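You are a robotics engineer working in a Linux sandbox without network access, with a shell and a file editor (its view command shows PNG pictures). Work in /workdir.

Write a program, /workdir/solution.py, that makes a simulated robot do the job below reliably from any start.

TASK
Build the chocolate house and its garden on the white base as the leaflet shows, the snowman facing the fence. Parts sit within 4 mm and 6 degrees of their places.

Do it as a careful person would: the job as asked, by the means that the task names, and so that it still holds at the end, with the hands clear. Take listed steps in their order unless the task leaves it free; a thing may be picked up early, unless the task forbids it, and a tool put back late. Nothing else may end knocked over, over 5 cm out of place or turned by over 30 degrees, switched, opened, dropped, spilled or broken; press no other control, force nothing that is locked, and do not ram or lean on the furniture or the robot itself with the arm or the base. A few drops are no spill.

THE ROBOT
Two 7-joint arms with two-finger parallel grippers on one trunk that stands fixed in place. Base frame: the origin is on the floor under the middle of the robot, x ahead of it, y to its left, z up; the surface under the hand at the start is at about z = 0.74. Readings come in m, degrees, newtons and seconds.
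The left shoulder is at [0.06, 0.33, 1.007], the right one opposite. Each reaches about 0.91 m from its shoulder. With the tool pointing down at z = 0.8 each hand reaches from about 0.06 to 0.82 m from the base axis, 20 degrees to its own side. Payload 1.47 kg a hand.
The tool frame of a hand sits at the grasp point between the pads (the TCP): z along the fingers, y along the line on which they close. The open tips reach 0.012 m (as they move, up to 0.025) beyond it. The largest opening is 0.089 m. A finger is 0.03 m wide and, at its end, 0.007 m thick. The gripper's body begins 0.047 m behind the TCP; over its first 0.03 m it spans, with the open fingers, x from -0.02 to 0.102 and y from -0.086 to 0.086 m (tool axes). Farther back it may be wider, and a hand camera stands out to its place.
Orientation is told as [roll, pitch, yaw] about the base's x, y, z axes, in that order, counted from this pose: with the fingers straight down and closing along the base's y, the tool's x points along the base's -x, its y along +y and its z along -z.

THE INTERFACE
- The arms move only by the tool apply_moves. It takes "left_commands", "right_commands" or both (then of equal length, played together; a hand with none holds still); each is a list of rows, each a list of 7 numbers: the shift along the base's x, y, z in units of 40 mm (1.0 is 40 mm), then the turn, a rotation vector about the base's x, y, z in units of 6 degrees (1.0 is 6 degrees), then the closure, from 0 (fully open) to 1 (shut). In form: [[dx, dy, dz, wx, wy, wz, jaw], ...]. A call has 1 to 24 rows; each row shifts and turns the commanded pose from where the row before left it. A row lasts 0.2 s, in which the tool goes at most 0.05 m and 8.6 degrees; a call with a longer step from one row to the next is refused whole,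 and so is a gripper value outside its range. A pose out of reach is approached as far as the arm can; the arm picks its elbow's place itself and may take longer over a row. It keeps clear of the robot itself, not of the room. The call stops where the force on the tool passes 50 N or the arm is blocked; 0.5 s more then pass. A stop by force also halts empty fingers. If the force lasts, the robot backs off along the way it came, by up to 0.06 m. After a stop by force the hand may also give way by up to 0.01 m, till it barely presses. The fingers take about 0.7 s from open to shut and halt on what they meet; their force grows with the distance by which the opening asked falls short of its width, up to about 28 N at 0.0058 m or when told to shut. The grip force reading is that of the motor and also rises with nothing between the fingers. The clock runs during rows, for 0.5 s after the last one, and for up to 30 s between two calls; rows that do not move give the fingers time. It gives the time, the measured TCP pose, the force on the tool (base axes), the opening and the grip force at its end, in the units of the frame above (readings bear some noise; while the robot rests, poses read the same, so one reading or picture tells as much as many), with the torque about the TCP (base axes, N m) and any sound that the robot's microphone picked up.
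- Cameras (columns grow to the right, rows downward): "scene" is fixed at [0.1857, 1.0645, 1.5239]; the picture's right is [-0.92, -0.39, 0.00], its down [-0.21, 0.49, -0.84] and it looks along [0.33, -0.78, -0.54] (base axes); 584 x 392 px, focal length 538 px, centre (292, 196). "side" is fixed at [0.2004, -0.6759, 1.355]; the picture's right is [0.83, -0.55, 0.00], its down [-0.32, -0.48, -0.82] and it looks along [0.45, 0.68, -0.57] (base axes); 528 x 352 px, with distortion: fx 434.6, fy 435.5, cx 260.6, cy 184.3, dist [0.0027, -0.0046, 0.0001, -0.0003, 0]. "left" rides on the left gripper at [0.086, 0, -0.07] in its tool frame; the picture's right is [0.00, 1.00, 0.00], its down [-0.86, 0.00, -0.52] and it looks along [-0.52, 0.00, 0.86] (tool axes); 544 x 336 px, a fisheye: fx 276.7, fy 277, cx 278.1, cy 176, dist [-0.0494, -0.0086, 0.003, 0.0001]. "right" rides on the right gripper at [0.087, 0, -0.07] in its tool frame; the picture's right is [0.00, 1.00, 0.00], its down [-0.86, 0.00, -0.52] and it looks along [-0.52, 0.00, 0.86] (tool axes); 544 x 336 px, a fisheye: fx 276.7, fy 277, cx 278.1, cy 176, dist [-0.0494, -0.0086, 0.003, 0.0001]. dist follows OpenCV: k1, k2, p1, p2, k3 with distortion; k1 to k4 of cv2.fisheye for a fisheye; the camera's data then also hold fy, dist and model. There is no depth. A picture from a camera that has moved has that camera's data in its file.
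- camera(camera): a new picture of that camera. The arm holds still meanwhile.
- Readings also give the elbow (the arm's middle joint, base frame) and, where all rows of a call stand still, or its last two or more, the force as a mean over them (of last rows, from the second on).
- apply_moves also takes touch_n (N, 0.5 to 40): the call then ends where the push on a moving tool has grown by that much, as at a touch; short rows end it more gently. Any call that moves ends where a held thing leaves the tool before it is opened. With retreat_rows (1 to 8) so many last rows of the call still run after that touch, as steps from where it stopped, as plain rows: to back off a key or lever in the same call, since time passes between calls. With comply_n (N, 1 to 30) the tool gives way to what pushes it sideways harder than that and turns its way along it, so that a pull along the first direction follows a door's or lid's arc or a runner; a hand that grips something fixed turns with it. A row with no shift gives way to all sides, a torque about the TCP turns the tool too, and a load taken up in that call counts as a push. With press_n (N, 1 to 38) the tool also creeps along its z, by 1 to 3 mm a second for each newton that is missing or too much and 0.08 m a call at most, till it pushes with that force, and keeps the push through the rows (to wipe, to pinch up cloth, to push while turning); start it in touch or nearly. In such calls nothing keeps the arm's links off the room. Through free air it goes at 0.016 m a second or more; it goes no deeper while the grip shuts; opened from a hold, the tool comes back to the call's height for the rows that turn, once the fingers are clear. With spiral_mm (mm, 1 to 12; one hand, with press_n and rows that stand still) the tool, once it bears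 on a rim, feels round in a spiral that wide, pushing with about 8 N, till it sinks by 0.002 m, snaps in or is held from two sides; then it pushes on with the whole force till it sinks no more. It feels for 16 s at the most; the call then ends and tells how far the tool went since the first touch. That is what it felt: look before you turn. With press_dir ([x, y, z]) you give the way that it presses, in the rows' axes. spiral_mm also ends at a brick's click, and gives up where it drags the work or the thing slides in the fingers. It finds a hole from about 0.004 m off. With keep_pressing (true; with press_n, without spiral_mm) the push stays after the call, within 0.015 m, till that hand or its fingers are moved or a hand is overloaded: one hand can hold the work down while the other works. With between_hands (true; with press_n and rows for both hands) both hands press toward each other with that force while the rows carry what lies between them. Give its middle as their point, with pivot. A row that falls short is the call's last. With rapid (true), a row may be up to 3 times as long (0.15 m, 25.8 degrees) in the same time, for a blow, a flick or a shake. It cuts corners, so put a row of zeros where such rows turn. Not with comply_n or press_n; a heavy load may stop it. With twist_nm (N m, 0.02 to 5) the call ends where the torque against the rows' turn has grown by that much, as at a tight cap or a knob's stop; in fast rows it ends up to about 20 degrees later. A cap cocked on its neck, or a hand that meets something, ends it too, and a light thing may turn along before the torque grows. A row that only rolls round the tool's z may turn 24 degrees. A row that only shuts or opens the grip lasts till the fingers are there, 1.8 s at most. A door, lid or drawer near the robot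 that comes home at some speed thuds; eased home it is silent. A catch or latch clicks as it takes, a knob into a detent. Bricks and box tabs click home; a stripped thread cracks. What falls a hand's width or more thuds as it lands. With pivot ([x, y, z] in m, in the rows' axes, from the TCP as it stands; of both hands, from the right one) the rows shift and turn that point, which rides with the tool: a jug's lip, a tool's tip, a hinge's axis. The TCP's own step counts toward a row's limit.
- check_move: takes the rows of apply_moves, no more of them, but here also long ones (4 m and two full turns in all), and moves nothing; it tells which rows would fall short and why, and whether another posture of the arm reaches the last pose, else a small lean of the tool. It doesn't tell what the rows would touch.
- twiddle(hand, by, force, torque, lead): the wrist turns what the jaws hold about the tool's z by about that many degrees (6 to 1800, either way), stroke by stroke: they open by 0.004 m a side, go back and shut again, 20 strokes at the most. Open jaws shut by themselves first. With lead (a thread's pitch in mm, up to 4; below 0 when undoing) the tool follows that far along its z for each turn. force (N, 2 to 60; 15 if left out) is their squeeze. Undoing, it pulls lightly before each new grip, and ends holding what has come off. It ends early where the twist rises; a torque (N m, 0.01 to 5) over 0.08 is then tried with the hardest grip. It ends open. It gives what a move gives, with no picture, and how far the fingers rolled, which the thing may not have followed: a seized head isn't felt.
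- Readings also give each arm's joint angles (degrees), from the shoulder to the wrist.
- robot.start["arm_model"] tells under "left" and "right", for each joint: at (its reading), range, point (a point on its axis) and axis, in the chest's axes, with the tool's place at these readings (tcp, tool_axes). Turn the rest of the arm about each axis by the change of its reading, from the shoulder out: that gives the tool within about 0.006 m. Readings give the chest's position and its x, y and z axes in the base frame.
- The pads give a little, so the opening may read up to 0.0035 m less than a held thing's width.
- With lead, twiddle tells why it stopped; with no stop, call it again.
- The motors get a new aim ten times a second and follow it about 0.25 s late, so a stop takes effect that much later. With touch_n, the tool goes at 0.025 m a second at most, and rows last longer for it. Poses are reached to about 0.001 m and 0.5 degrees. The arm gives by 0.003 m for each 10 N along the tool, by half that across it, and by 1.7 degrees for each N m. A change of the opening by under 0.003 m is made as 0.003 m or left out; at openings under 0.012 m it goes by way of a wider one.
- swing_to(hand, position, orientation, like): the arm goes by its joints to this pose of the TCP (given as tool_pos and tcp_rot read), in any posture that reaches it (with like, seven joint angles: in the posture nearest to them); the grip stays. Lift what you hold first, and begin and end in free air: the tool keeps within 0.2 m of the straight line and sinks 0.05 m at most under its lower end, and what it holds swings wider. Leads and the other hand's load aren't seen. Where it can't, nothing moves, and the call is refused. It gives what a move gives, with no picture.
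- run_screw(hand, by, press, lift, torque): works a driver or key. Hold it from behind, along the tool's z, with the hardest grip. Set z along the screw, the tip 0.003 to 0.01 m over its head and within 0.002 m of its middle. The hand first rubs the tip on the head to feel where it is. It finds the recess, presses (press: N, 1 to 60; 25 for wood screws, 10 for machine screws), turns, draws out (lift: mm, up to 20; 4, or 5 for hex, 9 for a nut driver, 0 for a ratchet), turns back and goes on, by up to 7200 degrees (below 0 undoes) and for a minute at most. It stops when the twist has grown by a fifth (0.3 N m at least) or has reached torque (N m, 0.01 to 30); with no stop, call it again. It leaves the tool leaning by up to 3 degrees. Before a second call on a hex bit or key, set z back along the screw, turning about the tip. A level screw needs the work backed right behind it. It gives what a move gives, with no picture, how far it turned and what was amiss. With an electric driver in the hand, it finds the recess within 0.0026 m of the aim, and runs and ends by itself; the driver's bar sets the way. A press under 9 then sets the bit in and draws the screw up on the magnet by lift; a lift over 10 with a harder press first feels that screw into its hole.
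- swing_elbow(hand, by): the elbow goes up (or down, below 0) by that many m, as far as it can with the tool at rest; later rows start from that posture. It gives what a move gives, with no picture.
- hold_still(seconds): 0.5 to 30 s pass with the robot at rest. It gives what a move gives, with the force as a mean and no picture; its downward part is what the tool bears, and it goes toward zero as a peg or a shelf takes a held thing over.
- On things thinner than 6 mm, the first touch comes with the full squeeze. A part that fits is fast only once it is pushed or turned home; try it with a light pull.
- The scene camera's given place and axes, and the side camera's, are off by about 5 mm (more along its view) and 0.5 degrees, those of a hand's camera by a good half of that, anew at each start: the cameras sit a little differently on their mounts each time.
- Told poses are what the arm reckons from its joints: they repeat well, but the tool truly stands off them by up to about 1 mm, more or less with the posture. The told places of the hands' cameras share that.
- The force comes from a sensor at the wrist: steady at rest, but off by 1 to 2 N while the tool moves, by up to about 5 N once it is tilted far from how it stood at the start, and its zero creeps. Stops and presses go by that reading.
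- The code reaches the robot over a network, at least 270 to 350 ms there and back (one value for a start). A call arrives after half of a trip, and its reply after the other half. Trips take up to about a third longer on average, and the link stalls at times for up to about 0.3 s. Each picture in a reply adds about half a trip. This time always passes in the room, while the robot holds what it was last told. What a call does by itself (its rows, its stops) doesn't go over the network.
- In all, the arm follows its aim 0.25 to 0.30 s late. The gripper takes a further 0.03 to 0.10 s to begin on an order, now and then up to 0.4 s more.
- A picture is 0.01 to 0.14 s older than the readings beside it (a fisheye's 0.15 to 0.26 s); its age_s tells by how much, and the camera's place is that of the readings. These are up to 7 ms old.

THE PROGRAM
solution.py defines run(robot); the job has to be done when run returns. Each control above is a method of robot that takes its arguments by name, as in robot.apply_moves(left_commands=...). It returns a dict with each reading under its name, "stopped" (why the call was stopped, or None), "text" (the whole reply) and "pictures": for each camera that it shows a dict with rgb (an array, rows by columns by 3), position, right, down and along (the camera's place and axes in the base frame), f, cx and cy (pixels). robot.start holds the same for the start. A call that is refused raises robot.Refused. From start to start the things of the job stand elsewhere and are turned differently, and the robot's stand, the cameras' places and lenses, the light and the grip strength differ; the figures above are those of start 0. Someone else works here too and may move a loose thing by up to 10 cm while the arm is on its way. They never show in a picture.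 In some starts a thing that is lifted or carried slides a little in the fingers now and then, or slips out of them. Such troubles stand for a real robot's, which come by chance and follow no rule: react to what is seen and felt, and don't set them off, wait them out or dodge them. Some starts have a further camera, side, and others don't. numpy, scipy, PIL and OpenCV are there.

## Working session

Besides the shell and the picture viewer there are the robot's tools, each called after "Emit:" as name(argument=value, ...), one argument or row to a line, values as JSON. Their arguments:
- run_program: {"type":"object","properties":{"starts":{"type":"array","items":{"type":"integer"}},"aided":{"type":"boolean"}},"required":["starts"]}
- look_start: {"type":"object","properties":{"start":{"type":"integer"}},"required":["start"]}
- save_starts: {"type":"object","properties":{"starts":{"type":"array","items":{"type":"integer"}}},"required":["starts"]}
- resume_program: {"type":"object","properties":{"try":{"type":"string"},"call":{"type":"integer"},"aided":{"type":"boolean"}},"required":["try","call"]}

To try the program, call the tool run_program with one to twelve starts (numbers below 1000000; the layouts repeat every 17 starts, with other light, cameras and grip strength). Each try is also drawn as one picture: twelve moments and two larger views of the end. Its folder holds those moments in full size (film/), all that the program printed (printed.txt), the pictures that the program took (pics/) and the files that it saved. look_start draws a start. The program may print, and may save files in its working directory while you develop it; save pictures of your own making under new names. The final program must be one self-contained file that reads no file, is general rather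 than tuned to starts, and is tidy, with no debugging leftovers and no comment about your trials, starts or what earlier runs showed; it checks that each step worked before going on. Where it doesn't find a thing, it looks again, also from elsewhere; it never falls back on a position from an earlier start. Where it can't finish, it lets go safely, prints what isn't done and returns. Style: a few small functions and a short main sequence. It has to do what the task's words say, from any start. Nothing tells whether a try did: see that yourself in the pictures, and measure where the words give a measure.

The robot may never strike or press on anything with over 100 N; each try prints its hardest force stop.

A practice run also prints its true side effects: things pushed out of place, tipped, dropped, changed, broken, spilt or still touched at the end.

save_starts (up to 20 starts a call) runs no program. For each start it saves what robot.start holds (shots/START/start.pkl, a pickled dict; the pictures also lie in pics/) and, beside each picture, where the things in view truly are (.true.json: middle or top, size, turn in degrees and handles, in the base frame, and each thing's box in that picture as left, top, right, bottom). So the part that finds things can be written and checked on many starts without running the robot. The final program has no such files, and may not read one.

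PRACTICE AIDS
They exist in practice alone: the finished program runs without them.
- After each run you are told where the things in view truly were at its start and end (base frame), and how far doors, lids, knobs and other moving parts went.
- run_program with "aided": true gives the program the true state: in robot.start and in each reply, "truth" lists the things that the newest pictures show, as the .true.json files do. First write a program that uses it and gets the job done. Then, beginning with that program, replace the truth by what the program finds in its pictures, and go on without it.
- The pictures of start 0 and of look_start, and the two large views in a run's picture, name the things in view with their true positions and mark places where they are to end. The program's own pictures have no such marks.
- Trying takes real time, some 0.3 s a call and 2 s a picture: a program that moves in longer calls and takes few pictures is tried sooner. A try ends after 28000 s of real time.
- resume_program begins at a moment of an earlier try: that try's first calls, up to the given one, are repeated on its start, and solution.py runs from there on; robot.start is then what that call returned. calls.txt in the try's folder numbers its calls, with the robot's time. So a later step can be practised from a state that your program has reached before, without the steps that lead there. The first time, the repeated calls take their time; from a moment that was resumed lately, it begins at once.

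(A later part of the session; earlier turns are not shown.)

```bash
cd /workdir; cat src/a_geometry.py src/b_kit.py
```

```text
"""Build the chocolate house and its garden, in the order of the leaflet.

Lengths are in mm, angles in degrees and poses are 4 x 4 matrices in the robot's base frame.
"""
import collections
import contextlib
import functools
import itertools

import cv2
import numpy as np
from numpy.linalg import inv, norm
from scipy import ndimage
from scipy.optimize import least_squares
from scipy.sparse.csgraph import dijkstra
from scipy.spatial import ConvexHull
from scipy.spatial.transform import Rotation


class Trouble(Exception):
    """A step did not work."""


class Lost(Trouble):
    """A thing is not where it was thought to be."""

    def __init__(self, thing):
        super().__init__(f"the {thing.name} is not where it was")
        self.thing = thing


# ---------------------------------------------------------------- poses

def shift(x=0.0, y=0.0, z=0.0):
    pose = np.eye(4)
    pose[:3, 3] = x, y, z
    return pose


def posed(shifts, turns):
    """The poses given by arrays of shifts and of rotation vectors."""
    poses = np.tile(np.eye(4), (*np.shape(turns)[:-1], 1, 1))
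    poses[..., :3, 3] = shifts
    poses[..., :3, :3] = Rotation.from_rotvec(np.reshape(turns, (-1, 3)), True).as_matrix().reshape(*np.shape(turns), 3)
    return poses


def twist(step):
    return posed(step[:3], step[3:6])


def untwist(pose):
    return np.r_[pose[:3, 3], Rotation.from_matrix(pose[:3, :3]).as_rotvec(degrees=True)]


def turn(axis, angle):
    return twist(angle * np.eye(6)[3 + "xyz".index(axis)])


def carry(pose, points):
    return points @ pose[:3, :3].T + pose[:3, 3]


def unit(vectors):
    return vectors / (norm(vectors, axis=-1, keepdims=True) + 1e-12)


def bearing(vector):
    return np.degrees(np.arctan2(vector[1], vector[0]))


def sine(angle):
    return np.sin(np.radians(angle))


def gap(start, goal):
    """Shift and turn from one pose to another, in the base's axes."""
    return np.r_[goal[:3, 3] - start[:3, 3], untwist(goal @ inv(start))[3:]]


def stepped(pose, step):
    """The pose shifted, and turned about its own origin, in the base's axes."""
    return shift(*pose[:3, 3]) @ twist(step) @ shift(*-pose[:3, 3]) @ pose


DOWN = turn("y", 180)


# ---------------------------------------------------------------- shapes

class Solid:
    """A convex solid: its bounding planes and points along its edges."""

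    def __init__(self, corners, colour=None, spacing=2.5):
        self.corners, self.colour = np.array(corners, float), colour
        hull = ConvexHull(self.corners)
        self.planes = np.unique(hull.equations.round(5), axis=0)
        self.middle = self.corners.mean(0)
        self.radius = norm(self.corners - self.middle, axis=1).max()
        edges = []
        for face, others in enumerate(hull.neighbors):
            for corner, other in enumerate(others):
                first, second = hull.equations[[face, other], :3]
                if face < other and first @ second < 0.9999:
                    a, b = self.corners[np.delete(hull.simplices[face], corner)]
                    edges += [[p, unit(b - a), first, second, first + second] for p in dots(a, b, spacing)]
        self.edges = np.array(edges)

    def entry(self, origin, rays):
        """How far along each unit ray the solid begins; infinite for a miss."""
        found, toward = np.full(len(rays), np.inf), self.middle - origin
        near = (rays @ toward) ** 2 > toward @ toward - self.radius ** 2
        if not near.any():
            return found
        slope = rays[near] @ self.planes[:, :3].T + 1e-12
        length = -(self.planes @ np.r_[origin, 1]) / slope
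        enter = np.where(slope < 0, length, -np.inf).max(1)
        leave = np.where(slope > 0, length, np.inf).min(1)
        found[near] = np.where((enter < leave) & (enter > 0), enter, np.inf)
        return found

    def depths(self, points):
        """How far each point lies outside; below zero within."""
        return (points @ self.planes[:, :3].T + self.planes[:, 3]).max(1)

    def distance(self, points, limit=30.0):
        return self.depths(points[norm(points - self.middle, axis=1) < self.radius + limit]).min(initial=limit)


class Shape:
    """Convex solids joined rigidly.

    Marks are edges drawn on a face; they stand in for the outline. A round shape names the axis it is round about."""

    def __init__(self, solids, marks=None, axis=None):
        self.solids, self.marks, self.axis = solids, marks, axis
        self.telling = np.array([name != axis for name in "xyz"])
        self.edges = np.concatenate([solid.edges for solid in solids])
        self.points, self.corners = self.edges[:, 0], np.concatenate([np.zeros((1, 3))] + [solid.corners for solid in solids])
        self.middle = np.array([0, 0, self.corners[:, 2].min() + self.corners[:, 2].max()]) / 2

    def spin(self, rotation):
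        """A rotation, made about the shape's middle."""
        return shift(*self.middle) @ rotation @ shift(*-self.middle)


class Thing:
    """A shape at a pose. It moves along with its carrier, if it has one."""

    def __init__(self, name, shape, pose=np.eye(4), carrier=None):
        self.name, self.shape, self.local, self.carrier = name, shape, pose, carrier
        self.upright = True

    @property
    def pose(self):
        return self.local if self.carrier is None else self.carrier.pose @ self.local

    @pose.setter
    def pose(self, pose):
        self.local = pose if self.carrier is None else inv(self.carrier.pose) @ pose

    @property
    def state(self):
        return self.carrier, self.local, self.upright

    @state.setter
    def state(self, state):
        self.carrier, self.local, self.upright = state

    @property
    def middle(self):
        return carry(self.pose, self.shape.middle)

    def put_on(self, carrier):
        pose = self.pose
        self.carrier = carrier
        self.pose = pose

    @property
    def level(self):
        """Whether it stands upright or lies flat."""
        return self.upright or abs(self.pose[2, :3]).max() > 0.99999

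    def spans(self, doubt):
        """How far it may be off along and about its own axes."""
        up = np.array([0, 0, 1]) if self.upright else abs(self.pose[2, :3]).round()
        moving, turning = (1 - up, up / 2) if self.level else np.ones((2, 3))
        return doubt * np.r_[moving, turning * self.shape.telling]

    def at(self, pose):
        return Thing(self.name, self.shape, pose)

    def entry(self, origin, rays):
        local = inv(self.pose)
        origin, rays = carry(local, origin), rays @ local[:3, :3].T
        return np.min([solid.entry(origin, rays) for solid in self.shape.solids], axis=0)

    def distance(self, other):
        """The clearance to another thing, up to 30 mm; below zero where they overlap."""
        found = []
        for a, b in ((self, other), (other, self)):
            points = carry(inv(a.pose) @ b.pose, b.shape.points)
            found += [solid.distance(points) for solid in a.shape.solids]
        return min(found)

    def sinks_into(self, other):
        """Whether it reaches well into another thing, other than by one of its openings."""
        points, marks = carry(inv(other.pose) @ self.pose, self.shape.points), other.shape.marks
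        sunk = points[np.min([solid.depths(points) for solid in other.shape.solids], axis=0) < -3]
        if marks is None:
            return len(sunk) > 0
        nearest = marks[norm(sunk[:, None] - marks[:, 0], axis=2).argmin(1)]
        return (((sunk - nearest[:, 0]) * nearest[:, 4])[:, :2].sum(1) < -3).any()


def dots(a, b, spacing):
    count = max(1, round(norm(b - a) / spacing))
    return a + (np.arange(count)[:, None] + 0.5) / count * (b - a)


def box(xs, ys, zs, colour=None, spacing=2.5):
    return Solid(list(itertools.product(xs, ys, zs)), colour, spacing)


def plate(outline, colour, thickness=7.0, x=0.0):
    """A convex outline in x and z, given thickness along y."""
    return Solid([(x + u, y, v) for u, v in outline for y in (-thickness / 2, thickness / 2)], colour)


def mirrored(half):
    return half + [(-u, v) for u, v in half if u]


def turned(profile, colour, sides=20):
    """A convex profile of (radius, z) swept round the z axis."""
    angles = np.arange(sides) * 2 * np.pi / sides
    return Solid([(r * np.cos(a), r * np.sin(a), z) for r, z in profile for a in angles], colour)


def ball(radius, height, colour, top=80):
    angles = np.radians(np.linspace(-80, top, 11))
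    return turned([(radius * np.cos(a), height + radius * np.sin(a)) for a in angles], colour)


def rim(corners, z, spacing=3.0):
    """Edge marks round a level polygon; the dark side is to the left of its course."""
    corners = np.array([(x, y, z) for x, y in corners], float)
    up, marks = np.array([0.0, 0.0, 1.0]), []
    for a, b in zip(corners, np.roll(corners, -1, axis=0)):
        marks += [[p, unit(b - a), up, -up, np.cross(up, unit(b - a))] for p in dots(a, b, spacing)]
    return np.array(marks)


def oblong(x, y, half_x, half_y):
    return [(x - half_x, y - half_y), (x + half_x, y - half_y), (x + half_x, y + half_y), (x - half_x, y + half_y)]


def circle(x, y, radius, sides=16):
    return [(x + radius * np.cos(a), y + radius * np.sin(a)) for a in np.arange(sides) * 2 * np.pi / sides]


# ---------------------------------------------------------------- the kit
# A part's origin is the middle of its foot. The base's origin is the middle of its top, with the fence toward -y.

BOARD, SOCKET = 16.0, 10.0
SLOPE = np.degrees(np.arctan(0.75))


def openings(slots, holes=()):
    """Marks round the slots (middle and half sizes) and the holes (middle and radius) of a board."""
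    return np.concatenate([rim(oblong(*slot), 0) for slot in slots] + [rim(circle(*hole), 0) for hole in holes])


SLAB = box((-130, 130), (-90, 90), (-BOARD, 0), "white", 5)
BASE = Shape([SLAB], np.r_[SLAB.edges[SLAB.edges[:, 0, 2] > -0.1], openings(
    [(0, -24.5, 50.35, 3.85), (0, 68.5, 50.35, 3.85), (-46.5, 22, 3.85, 40.85), (46.5, 22, 3.85, 40.85),
     (0, -34.5, 14.35, 3.85), (-101, 45, 9.35, 3.85), (101, 45, 9.35, 3.85), (-80, -74, 35.35, 3.85),
     (80, -74, 35.35, 3.85)], [(97, -25, 6.45), (-26, -74, 5.45), (26, -74, 5.45)])])
RACK = Shape([box((-68, 68), (-102, 102), (-BOARD, 0), spacing=8)], openings(
    [(0, 84, 50.35, 3.85), (0, 42, 50.35, 3.85), (0, 0, 40.85, 3.85), (0, -42, 40.85, 3.85), (0, -84, 14.35, 3.85)]))
TRAY = Shape([box((-95, 95), (-108, 96), (-BOARD, 0), spacing=8)], openings(
    [(-47, 77, 9.35, 3.85), (47, 77, 9.35, 3.85), (-47, 33, 35.35, 3.85), (47, 33, 35.35, 3.85)],
    [(-72, -19, 5.45), (-26, -19, 5.45), (22, -19, 6.45), (72, -19, 4.3)]))
GABLE = Shape([plate(mirrored([(50, 0), (50, 62.5), (0, 100)]), "brown")]
              + [plate([(side * u, v) for u, v in outline], "brown") for side in (-1, 1) for outline in
                 ([(50, 50), (58.5, 50), (57, 57.3), (50, 62.5)], [(58.5, 50), (65.4, 60), (61.2, 62.9), (57, 57.3)])])
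WALL = Shape([plate(mirrored([(40.5, 0), (40.5, 61)]), "brown")])
DOOR = Shape([plate(mirrored([(14, 0)] + circle(0, 42, 14)[:4] + [(0, 56)]), "red")])
ROOF = Shape([box((-34, 34), (-61, 61), (3.7, 10.7), "dark"), plate([(20, 10.7), (0, 31), (-20, 10.7)], "brown", 24)])
WAFER = Shape([Solid([(x, y, z) for x in (-60, 60) for y, z in circle(0, 6.5, 6.5, 20)], "striped")], axis="x")
TREE = Shape([plate(mirrored(half), "green") for half in
              ([(9, 0), (9, 18)], [(25, 18), (12, 42)], [(19, 42), (8, 63)], [(13.5, 63), (0, 88)])])
BALL = np.array([0.0, 0.0, 23.0])
BODY = Shape([ball(17.7, BALL[2], "cream", 66), turned([(6, 0), (6, 7)], "cream")], axis="z")
HEAD = Shape([ball(12, 18.3, "hatted"), turned([(3.5, 0), (3.5, 8)], None), turned([(12.5, 28), (12.5, 30)], "dark"),
              turned([(8, 30), (8, 41)], "dark"),
              Solid([(x, 11, z) for x, z in circle(0, 18.3, 2, 8)] + [(0, 20, 18.3)], None, 1)], axis="z")
STICK = Shape([turned([(5, 0), (5, 60)], "candy")], axis="z")
FENCE = Shape([plate(mirrored([(7, 0), (7, 33), (0, 40)]), "orange", x=x) for x in range(-28, 29, 14)])
BEYOND = Shape([box((-2000, 2000), (-2000, 2000), (-1000, 0), spacing=4000)])


@functools.lru_cache(None)
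def hand_shape(opening):
    """The gripper with its camera and wrist, in the tool's frame."""
    half = opening / 2
    tip = fingertip(opening)
    finger = [(half, tip), (half + 7, tip), (half + 32, tip - 59), (half + 26, tip - 68), (half, tip - 45)]
    knuckle = [(half + 32, tip - 59), (60 + 0.31 * opening, -42 - 0.28 * opening), (62, -85), (20, -80)]
    solids = [Solid([(x, side * y, z) for x in (-width, width) for y, z in outline], spacing=4)
              for side in (-1, 1) for outline, width in ((finger, 15.5), (knuckle, 9))]
    body = [(x, y, z) for xs, half_y, z in (((-22, 30), 42, -47), ((-34, 38), 52, -62), ((-45, 45), 52, -270))
            for x in xs for y in (-half_y, half_y)]
    camera = [(x, y, z) for x, z in ((74, -78), (90, -58), (112, -80), (45, -140), (35, -125)) for y in (-15, 15)]
    return Shape(solids + [Solid(body, spacing=6), Solid(camera, spacing=5),
                           box((-64, -34), (-20, 20), (-125, -78), spacing=5)])


def fingertip(opening):
    """How far the tips reach beyond the TCP; the fingers ride on a parallelogram."""
    return np.sqrt(55 ** 2 - (opening / 2 - 9) ** 2) - 29.9
```

```bash
cd /workdir; cat src/c_vision.py
```

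```text
# ---------------------------------------------------------------- seeing

WORKSPACE = np.float32(np.moveaxis(np.mgrid[280:860:6, -560:561:6, 3:112:6], 0, -1))

# Brightness, redness and blueness on a log scale against the table's wood, with their spread.
TONES = {"wood": ((0, 0, 0), (0.35, 0.05, 0.06)), "board": ((-0.15, 0.1, -0.1), (0.35, 0.05, 0.06)),
         "white": ((0.5, -0.14, 0.2), (0.35, 0.04, 0.05)), "cream": ((0.3, -0.09, 0.08), (0.3, 0.035, 0.05)),
         "brown": ((-0.7, 0.25, -0.08), (0.3, 0.08, 0.09)), "dark": ((-1.1, 0.12, 0.1), (0.33, 0.09, 0.08)),
         "red": ((-0.4, 0.65, 0.2), (0.4, 0.2, 0.12)), "green": ((-0.6, -0.5, -0.32), (0.4, 0.17, 0.14)),
         "orange": ((-0.35, 0.28, -0.42), (0.35, 0.12, 0.11)), "candy": ((0.05, 0.15, 0.2), (0.35, 0.14, 0.08))}
AKIN = {"brown": "dark", "dark": "brown", "candy": "red", "hatted": "dark"}


def sample(image, pixels):
    pixels = pixels.astype(np.float32)
    return cv2.remap(image, pixels[..., 0], pixels[..., 1], cv2.INTER_CUBIC, borderMode=cv2.BORDER_REPLICATE)


def halved(image):
    """Every other pixel of every other row, in one line."""
    return image[:-1:2, :-1:2].reshape(-1, *image.shape[2:])


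def stripes(brightness, colour):
    """The bands of a picture along which dark spots of a colour take turns with light ones."""
    dark, light = ((3 * cv2.morphologyEx(brightness, peaks, np.ones((size, size))) - 0.4).clip(0, 1)
                   for peaks, size in ((cv2.MORPH_BLACKHAT, 7), (cv2.MORPH_TOPHAT, 13)))
    return np.minimum(*[4 * cv2.morphologyEx(cv2.GaussianBlur(spots, (0, 0), 1.2), cv2.MORPH_CLOSE, np.ones((11, 11)))
                        for spots in (dark * colour, light)]).clip(0, 1)


def told_camera(picture):
    pose = shift(*1000 * np.array(picture["position"]))
    pose[:3, :3] = Rotation.from_matrix(np.array([picture[k] for k in ("right", "down", "along")]).T).as_matrix()
    return pose


class View:
    """A picture from a hand's fisheye camera, with that hand in the way."""

    def __init__(self, picture, camera, hand):
        self.rgb = np.asarray(picture["rgb"], np.float32)
        self.focal = np.array([picture["f"], picture.get("fy", picture["f"])])
        self.centre = np.array([picture["cx"], picture["cy"]])
        self.lens = np.r_[np.array(picture["dist"])[3::-1], 1.0]
        self.camera, self.hand = camera, hand
        lit = (cv2.blur(self.rgb.max(2), (3, 3)) > 9).astype(np.uint8)
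        self.field = cv2.erode(cv2.fillConvexPoly(0 * lit, cv2.convexHull(cv2.findNonZero(lit)), 1),
                               np.ones((9, 9), np.uint8), borderValue=0)
        self.clear = self.without(self.field, [Thing("fingers", Shape(hand.shape.solids[:4]), hand.pose)])

    def pixels(self, points):
        local = (points - self.camera[:3, 3]) @ self.camera[:3, :3]
        angle = np.minimum(np.arctan2(norm(local[..., :2], axis=-1), local[..., 2]), 1.5)
        return unit(local[..., :2]) * (angle * np.polyval(self.lens, angle ** 2))[..., None] * self.focal + self.centre

    def rays(self):
        """The direction in which each pixel of the halved picture looks."""
        spread = (halved(np.indices(self.field.T.shape).T) - self.centre) / self.focal
        angles = np.linspace(0, 1.5, 200)
        angle = np.interp(norm(spread, axis=1), angles * np.polyval(self.lens, angles ** 2), angles)
        return np.c_[unit(spread) * np.sin(angle)[:, None], np.cos(angle)] @ self.camera[:3, :3].T

    def without(self, mask, things):
        """A mask of the picture with some things cut out."""
        mask = mask.copy()
        for thing in things:
            for solid in thing.shape.solids:
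                cv2.fillConvexPoly(mask, cv2.convexHull(np.int32(self.pixels(carry(thing.pose, solid.edges[:, 0])))), 0)
        return mask

    @staticmethod
    def shows(pixels, mask):
        column, row = np.clip(pixels.round().astype(int), 0, np.array(mask.shape[::-1]) - 1).T
        return mask[row, column].T > 0

    def colours(self, points, others):
        """The colour at each of an array of points; nan where the point is hidden."""
        pixels, sight = self.pixels(points.reshape(-1, 3)), points.reshape(-1, 3) - self.camera[:3, 3]
        seen, rays, far = self.shows(pixels, self.clear), unit(sight), norm(sight, axis=1)
        for other in others:
            seen &= other.entry(self.camera[:3, 3], rays) > far - 1
        colours = sample(self.rgb, pixels.reshape(len(points), -1, 2)).clip(0).reshape(-1, 3)
        return np.where(seen[:, None], colours, np.nan).reshape(points.shape)

    def tones(self, table):
        """For each colour of the kit, how much each pixel of the halved picture looks like it, next to the table's wood."""
        level = np.log(cv2.GaussianBlur(self.rgb, (0, 0), 0.8) + 8)
        tone = np.dstack([level.mean(2), level[..., 0] - level[..., 1], level[..., 2] - level[..., 1]])
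        wood = self.pixels(WORKSPACE[:, :, 0] + (0, 0, table))
        tone = (tone - np.median(sample(tone, wood)[self.shows(wood, self.clear)], axis=0))[:-1:2, :-1:2]
        near = {name: np.exp(-0.5 * (((tone - mean) / spread) ** 2).sum(2)) for name, (mean, spread) in TONES.items()}
        total = sum(near.values()) + 0.003
        like = {name: np.float32(value / total) for name, value in near.items()}
        return {**like, "hatted": like["cream"], "striped": stripes(np.float32(tone[..., 0]), like["brown"])
                * (like["board"] + like["brown"] + like["orange"])}

    def outline(self, thing, others):
        """The points of a thing's outline that the picture should show, with the direction out of the thing."""
        eye = self.camera[:3, 3]
        edges = thing.shape.edges if thing.shape.marks is None else thing.shape.marks
        points = carry(thing.pose, edges[:, 0])
        tangent, first, second, outward = np.moveaxis(edges[:, 1:] @ thing.pose[:3, :3].T, 1, 0)
        sight = points - eye
        normal = unit(np.cross(tangent, sight))
        normal *= np.sign((normal * outward).sum(1))[:, None]
        keep = ((first * sight).sum(1) * (second * sight).sum(1) < 0) & self.shows(self.pixels(points), self.field)
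        keep &= norm(np.cross(tangent, unit(sight)), axis=1) > 0.25
        points, normal, sight = points[keep], normal[keep], sight[keep]
        depth = norm(sight, axis=1)
        inner, outer = (unit(unit(sight) + side * 1.5 / self.focal[0] * normal) for side in (-1, 1))
        seen = np.ones(len(points), bool)
        if thing.shape.marks is None:
            seen = np.isinf(thing.entry(eye, outer))
        for other in [self.hand] + others:
            if other is not thing:
                seen &= (other.entry(eye, inner) > depth - 1) & (other.entry(eye, outer) > depth - 1)
        return points[seen], normal[seen]


class Trace:
    """The strength of edges found across the outline of a thing in one view."""
    STEP = 0.25

    def __init__(self, view, thing, others, reach):
        self.view = view
        self.points, normal = view.outline(thing, others)
        self.start = view.pixels(self.points)
        along = unit(view.pixels(self.points + 0.1 * unit(np.cross(normal, self.points - view.camera[:3, 3])))
                     - self.start)
        self.across = along[:, ::-1] * (1, -1)
        self.across *= np.sign(((view.pixels(self.points + 0.1 * normal) - self.start) * self.across).sum(1))[:, None]
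        self.offsets = np.arange(-reach - 2, reach + 2.01, self.STEP)
        self.strength = np.zeros((len(self.points), len(self.offsets)))
        if len(self.points):
            line = self.start[:, None] + self.offsets[:, None] * self.across[:, None]
            profile = sum(sample(view.rgb, line + k * along[:, None]) for k in (-1, 0, 1)) / 3
            slope = ndimage.gaussian_filter1d(profile, 2.5, axis=1, order=1) / self.STEP
            strength = norm(slope, axis=2) if thing.shape.marks is None else np.maximum(-slope.sum(2) / 1.73, 0)
            self.strength = strength / (norm(profile, axis=2).mean(1, keepdims=True) + 60)

    def moved(self, change):
        """How many pixels each point goes across its edge when the things are moved."""
        return ((self.view.pixels(carry(change, self.points)) - self.start) * self.across).sum(1)

    def nearest(self, expected):
        """The offset of the clear edge closest to the expected one; nan where there is none."""
        before, here, after = self.strength[:, :-2], self.strength[:, 1:-1], self.strength[:, 2:]
        peak = (here > before) & (here >= after) & (here > 0.018)
        peak &= here > 0.45 * ndimage.maximum_filter1d(here, 13, axis=1)
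        place = self.offsets[1:-1] + self.STEP * 0.5 * (before - after) / np.minimum(before - 2 * here + after, -1e-9)
        miss = np.where(peak, abs(place - expected[:, None]), np.inf)
        return np.where(peak.any(1), place[np.arange(len(place)), miss.argmin(1)], np.nan)


def best_trial(traces, slopes, spans):
    """The step that lays the outline on the most edges, sought on ever finer grids."""
    count = int(min(15, 7000 ** (1 / len(spans)))) | 1
    grid = np.array(list(itertools.product(np.linspace(-1, 1, count), repeat=len(spans))))
    rows = np.arange(0, len(slopes), 1 + len(slopes) // 400)
    strength, slopes = np.concatenate([trace.strength for trace in traces])[rows], slopes[rows]
    best = np.zeros(len(spans))
    for zoom in (1.0, 0.3):
        blur = max(1.0, zoom * np.median(norm(slopes * spans, axis=1)) / count / Trace.STEP)
        score = ndimage.gaussian_filter1d(strength / (strength + 0.04), blur, axis=1)
        score -= score.mean(1, keepdims=True)
        trials = best + zoom * spans * grid
        best = trials[sum(np.interp(trials @ slope, traces[0].offsets, row, 0, 0) for slope, row in zip(slopes, score)).argmax()]
    return best


def fit(thing, views, others, spans, traced=None):
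    """Move a thing so that its outline, or that of what it carries, lies on the pictures' edges.

    spans holds how far it may be off along and about its own axes. Returns the share of the outline that is met."""
    spans = np.array(spans, float)
    free = np.flatnonzero(spans)
    total, share = np.zeros(len(free)), 0.0

    def change(step):
        return thing.pose @ twist(step @ np.eye(6)[free]) @ inv(thing.pose)

    for stage in range(3):
        traces = [Trace(view, part, others, 3 if stage else 16) for view in views for part in traced or [thing]]
        slopes = np.array([np.concatenate([trace.moved(change(0.01 * axis)) for trace in traces]) / 0.01
                           for axis in np.eye(len(free))]).T
        if len(slopes) < 12:
            return 0.0
        step = np.r_[np.zeros(len(free)) if stage else best_trial(traces, slopes, spans[free]), 0.0]
        slopes = np.c_[slopes, np.ones(len(slopes))]
        ends = np.cumsum([len(trace.points) for trace in traces])[:-1]
        prior = np.diag(np.r_[1 / spans[free] ** 2, 10.0])
        for scale in (1.5, 1.0, 0.7, 0.5, 0.5):
            expected = slopes @ step
            found = np.concatenate([t.nearest(e) for t, e in zip(traces, np.split(expected, ends))])
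            miss = np.nan_to_num(found - expected, nan=99.0)
            weighted = slopes.T / (1 + (miss / scale) ** 2) ** 2
            step += np.linalg.solve(weighted @ slopes + prior, weighted @ miss - prior @ (step + np.r_[total, 0]))
        thing.pose, total, share = change(step[:-1]) @ thing.pose, total + step[:-1], np.mean(abs(miss) < 0.8)
    return share


class Evidence:
    """Where a view shows some colours, as far as the known things don't account for them."""

    def __init__(self, view, colours, known, table):
        self.view, self.rows, self.columns = view, *(side // 2 for side in view.field.shape)
        rays, tones, maps = view.rays(), view.tones(table), []
        self.depth = np.float32(np.min([thing.entry(view.camera[:3, 3], rays) for thing in known], axis=0)) + 2
        for colour in colours:
            akin = AKIN.get(colour, colour)
            alike = [Thing(thing.name, Shape([solid]), thing.pose) for thing in known for solid in thing.shape.solids
                     if solid.colour in (colour, akin)]
            fresh = halved(cv2.erode(view.without(np.ones_like(view.clear), alike), np.ones((3, 3))))
            like = tones[colour] + 0.7 * tones[akin] * (akin != colour)
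            like = cv2.morphologyEx(like, cv2.MORPH_CLOSE, np.ones((3, 3))).ravel()
            maps.append(np.float32([like * fresh, 1 - like * (1 - fresh)]) * halved(view.clear))
        self.maps, angles = np.concatenate(maps, axis=1), np.linspace(0.01, 1.2, 50)
        self.scale = np.float32(np.polyfit(np.cos(angles), angles * np.polyval(view.lens, angles ** 2) / np.sin(angles), 3))

    def shown(self, points, colours, poses):
        """For points that ride with each of a stack of poses: how much they show their colours, and how much they count."""
        local = np.float32(inv(self.view.camera) @ poses)[:, :3]
        x, y, z = np.moveaxis(local[..., :3] @ points.T + local[..., 3:], 1, 0)
        far = np.sqrt(x * x + y * y + z * z)
        scale = np.polyval(self.scale, (z / far).clip(0)) / far
        (fx, fy), (cx, cy) = np.float32([self.view.focal, self.view.centre + 1]) / 2
        pixel = (np.int32((y * scale * fy + cy).clip(0, self.rows - 1)) * self.columns
                 + np.int32((x * scale * fx + cx).clip(0, self.columns - 1)))
        return self.maps[:, pixel + len(self.depth) * colours] * ((far < self.depth[pixel]) * (300 / far.clip(200)) ** 2)


class Search:
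    """A search for a thing, or for what it carries, by its colours."""

    def __init__(self, thing, traced, views, known, table):
        self.shape, self.table, self.random = thing.shape, table, np.random.default_rng(0)
        self.colours = sorted({solid.colour for part in traced for solid in part.shape.solids} - {None})
        self.evidence = [Evidence(view, self.colours, known, table) for view in views]
        skin, fringe = zip(*(self.probes(part, inv(thing.pose) @ part.pose, -np.inf if part is thing else SOCKET)
                             for part in traced))
        self.skin, self.fringe = self.evenly(sum(skin, []), 300), self.evenly(sum(fringe, []), 150)
        self.middle = self.skin[0].mean(0)
        self.floors = [other for other in known if other.shape in (BASE, RACK, TRAY, BEYOND)]

    def probes(self, part, pose, lowest):
        """Points on a part's skin and just beyond its edges, each with two normals and the number of its colour."""
        solids, skin, fringe = part.shape.solids, [], []
        cloud = self.random.uniform(part.shape.corners.min(0), part.shape.corners.max(0), (12000, 3))
        for solid in filter(lambda solid: solid.colour, solids):
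            points = cloud[abs(solid.depths(cloud) + 1) < 0.7]
            normals = solid.planes[(points @ solid.planes[:, :3].T + solid.planes[:, 3]).argmax(1), :3]
            beyond = solid.edges[:, 0] + 5 * unit(solid.edges[:, 4])
            for group, at, first, second in ((skin, points, normals, normals), (fringe, beyond, *solid.edges[:, 2:4].swapaxes(0, 1))):
                free = np.min([other.depths(at + first + second) for other in solids], axis=0) > 0
                rows = np.c_[carry(pose, at), first @ pose[:3, :3].T, second @ pose[:3, :3].T]
                group.extend((*row, self.colours.index(solid.colour)) for row in rows[free & (at[:, 2] > lowest)])
        return skin, fringe

    def evenly(self, probes, count):
        """Some of the probes, in such an order that the first few are evenly spread too."""
        probes = np.float32(self.random.permutation(probes)[:4000])
        marks, chosen, apart = probes[:, :3] + 3 * probes[:, 3:6], [0], np.inf
        while len(chosen) < count:
            apart = np.minimum(apart, norm(marks - marks[chosen[-1]], axis=1))
            chosen.append(apart.argmax())
        return *np.split(probes[chosen, :9], 3, axis=1), np.int32(probes[chosen, 9])

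    def scores(self, poses, thinning=1):
        """For a stack of poses, how well the thing's image covers the colours, and what share of it shows them."""
        (points, normals, _, colours), (beyond, first, second, tints) = (
            [column[:len(column) // thinning] for column in probes] for probes in (self.skin, self.fringe))
        total = hits = size = 0
        for evidence in self.evidence:
            toward = np.float32(unit((inv(poses) @ evidence.view.camera[:, 3])[:, :3] - self.middle))
            hit, count = (evidence.shown(points, colours, poses) * (4 * toward @ normals.T).clip(0)).mean(2)
            rim = (toward @ first.T) * (toward @ second.T) < 0.08
            spilt, seen = (evidence.shown(beyond, tints, poses) * rim).mean(2)
            total += hit - 0.5 * (count - hit) - 0.8 * count * spilt / (seen + 0.01)
            hits, size = hits + hit, size + count
        for floor in self.floors:
            local = np.float32(inv(floor.pose) @ poses)[:, :3]
            low, high = np.float32([floor.shape.corners.min(0) + 1, floor.shape.corners.max(0) - 1])[..., None]
            places = local[..., :3] @ points[points[:, 2] > min(SOCKET, 0.6 * self.middle[2])][:40].T + local[..., 3:]
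            total -= size * ((low < places) & (places < high)).all(1).mean(1)
        return total, hits / (size + 0.1)

    def seeds(self, tilts, levels, count):
        """Poses that have a point of the skin where its colour shows, each with one of these tilts and levels."""
        cells, random = WORKSPACE.reshape(-1, 3) + np.float32((0, 0, self.table)), self.random
        chosen = random.integers(len(self.skin[0]), size=count)
        points, colours, anchors = self.skin[0][chosen], self.skin[3][chosen], np.zeros((count, 3))
        for colour in set(colours):
            hit, weight = sum(evidence.shown(cells, colour, np.eye(4)[None])[:, 0] for evidence in self.evidence)
            chance = np.float64(hit / (weight + 0.5)) ** 4 + 1e-12
            anchors[colours == colour] = random.choice(cells, sum(colours == colour), p=chance / chance.sum())
        poses = posed(0, np.outer(random.uniform(0, 360, count), (0, 0, 1))) @ random.choice(tilts, count)
        poses[:, :3, 3] = anchors - (poses[:, :3, :3] @ points[..., None])[..., 0]
        poses[:, 2, 3] = self.table + random.choice(levels, count) - (poses[:, 2, :3] @ self.shape.corners.T).min(1)
        return poses

    def middles(self, poses):
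        return poses[..., :3, :] @ np.r_[self.middle, 1]

    def climb(self, poses, free):
        """Improve the best of some poses by ever finer trials, along and about the base's free axes."""
        def tried(steps, thinning):
            trials = posed(self.middles(poses)[:, None] + steps[..., :3], steps[..., 3:]) @ (
                posed(-self.middles(poses), 0 * steps[:, 0, 3:]) @ poses)[:, None]
            return trials, self.scores(trials.reshape(-1, 4, 4), thinning)[0].reshape(len(poses), -1)

        scores = np.concatenate([self.scores(some, 4)[0] for some in np.array_split(poses, len(poses) // 600 + 1)])
        reach = np.repeat((0.7, 90 / norm(self.skin[0] - self.middle, axis=1).max()), 3) * free
        for spread, count in zip((9, 7, 5, 4, 3, 2, 2, 1.2, 1), np.geomspace(len(poses) / 250, 6, 9).round()):
            poses, thinning = poses[spread_out(self.middles(poses), scores, count, count // 3)], 1 + (spread > 3)
            steps = spread * reach * self.random.normal(size=(len(poses), 50, 6)) * (np.arange(50) > 0)[:, None]
            best = np.take_along_axis(steps, np.argsort(-tried(steps, thinning)[1])[:, :8, None], 1)
            trials, scores = tried(best.cumsum(1) / np.arange(1, 9)[:, None], thinning)
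            poses, scores = trials[np.arange(len(poses)), scores.argmax(1)], scores.max(1)
        return poses[scores > 0.4 * scores.max()]


def spread_out(places, scores, count, crowd):
    """The numbers of the places that score best, with no more than a crowd of them close together."""
    chosen = []
    for index in np.argsort(-scores):
        if len(chosen) < count and (norm(places[chosen] - places[index], axis=1) < 30).sum() < crowd:
            chosen.append(index)
    return chosen


def face_icing(thing, views, others, icing, flip, across):
    """Flip a model, or leave it, so that its lines of icing lie on the white in the pictures."""
    def brightness(pose):
        colours = np.concatenate([view.colours(carry(pose, icing), others) for view in views]).mean(1)
        return np.nansum(colours) / (np.isfinite(colours).sum() + 1)

    thing.pose = max(thing.pose, thing.pose @ flip, key=lambda pose: max(brightness(pose @ slip) for slip in across))
    return True


def face_roof(roof, views, others):
    """The scallops on a roof bulge toward its eave."""
    scallops = np.array([(x + 6 * abs(np.sin(np.pi * y / 19.5)) ** 0.7, y, 11)
                         for x in (-27, -9.6, 7.8, 25.2) for y in np.r_[-58:-19:1.5, 20:59:1.5]])
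    return face_icing(roof, views, others, scallops, turn("z", 180), [shift(x) for x in np.arange(-3, 3.1, 0.5)])


def face_wall(wall, views, others):
    """The windows of a side wall lie above its middle."""
    bars = np.array([(x, y, z) for x in np.r_[-27:-8, 9:28] for y in (-4, 4) for z in (22, 33, 44)])
    slips = [shift(0, 0, z) for z in (-0.7, 0, 0.7)]
    return wall.upright or face_icing(wall, views, others, bars, WALL.spin(turn("y", 180)), slips)


def face_stick(stick, views, others):
    """Either end of a stick may be its foot."""
    if stick.pose[2, 2] < -0.3:
        stick.pose = stick.pose @ STICK.spin(turn("x", 180))
    return True


def face_body(body, views, others):
    """Roll a fallen body's model, so that its hole lies on the dark spot and its peg on what is coloured like the ball."""
    if body.upright:
        return True
    centre = carry(body.pose, BALL)
    yaws, tilts = (posed(0, turns) for turns in (np.outer(range(0, 360, 4), (0, 0, 1)), np.outer(np.r_[0, 55:181:3], (1, 0, 0))))
    turns = (yaws[:, None] @ tilts).reshape(-1, 4, 4)
    rings = np.array([[(x, y, z) for x, y in circle(0, 0, radius, 8)] for radius, z in ((2, 16.8), (7, 16.8), (4, -21), (9, -22))])
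    points = centre + np.einsum("nij,rpj->nrpi", turns[:, :3, :3], rings)
    score = 0.1 * turns[:, :3, 2] @ body.pose[:3, 2]
    for view in views:
        toward = unit(view.camera[:3, 3] - centre)
        level = np.log(view.colours(points, [other for other in others if other is not body]) + 8)
        bright = level.mean(3)
        facing = turns[:, :3, 2] @ toward
        score += np.nan_to_num((bright[:, 1].min(1) - bright[:, 0].mean(1)).clip(-0.1, 0.5) - 0.1) * (3 * facing - 0.9).clip(0, 1)
        hue = level - bright[..., None]
        if np.isfinite(bright[facing > 0.5, 1]).any():
            alike = np.exp(-(norm(hue - np.nanmedian(hue[facing > 0.5, 1], axis=(0, 1)), axis=3) / 0.06) ** 2)
            score += 0.8 * np.nan_to_num(alike[:, 2].mean(1) - alike[:, 3].mean(1)) * (abs(facing) < 0.6)
    if turns[score.argmax(), :3, 2] @ body.pose[:3, 2] < sine(75) or body.pose[2, 2] > sine(39):
        body.pose = shift(*centre) @ turns[score.argmax()] @ shift(*-BALL)
    return True


def face_wafer(wafer, views, others):
    """Slide a wafer's model along to where the first view shows its six stripes, and then to where its ends are."""
    along = np.arange(-180, 181)
    toward = unit((carry(inv(wafer.pose), views[0].camera[:3, 3]) - WAFER.middle) * (0, 1, 1))
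    line = carry(wafer.pose, np.outer(along, (1, 0, 0)) + WAFER.middle + 6.5 * toward)
    level = np.log(views[0].colours(line, [])[:, 1] + 8)
    dark = np.nan_to_num(np.minimum(np.roll(level, 9), np.roll(level, -9)) - level).clip(0, 0.3) / 0.3
    striped = np.mean([np.roll(ndimage.gaussian_filter1d(dark, 2), x) for x in range(-49, 47, 19)], axis=0)
    if striped.max() > max(0.5, striped[abs(along) < 12].max() + 0.08):
        wafer.pose = wafer.pose @ shift(along[striped.argmax()])
        fit(wafer, views, others, (8, 0, 0, 0, 0, 0))
    return striped.max() > 0.4


def face_head(head, views, others):
    """Turn the head's model so that its nose lies on the orange in the pictures, or else points away unseen."""
    if not head.upright:
        return False
    yaws = np.arange(360)
    strip = np.array([(x, y, 18.3) for x in (0, -4, 4) for y in np.arange(13, 18.1)])
    points = np.array([carry(head.pose @ turn("z", yaw), strip) for yaw in yaws])
    hiding = [Thing("skull", Shape(HEAD.solids[:-1]), head.pose)] + [other for other in others if other is not head]
    score = 0.0
    for view in views:
        level = np.log(view.colours(points, hiding) + 8).reshape(len(yaws), 3, -1, 3)
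        orange = level[..., 0] - level[..., 2]
        score += np.nan_to_num(orange[:, 0] - np.fmax(orange[:, 1], orange[:, 2])).mean(1)
    score = ndimage.gaussian_filter1d(score, 2, mode="wrap")
    seen = score.max() > 0.2
    behind = bearing(carry(inv(head.pose), np.mean([view.camera[:3, 3] for view in views], axis=0))) + 90
    head.pose = head.pose @ turn("z", yaws[score.argmax()] if seen else behind)
    return seen
```

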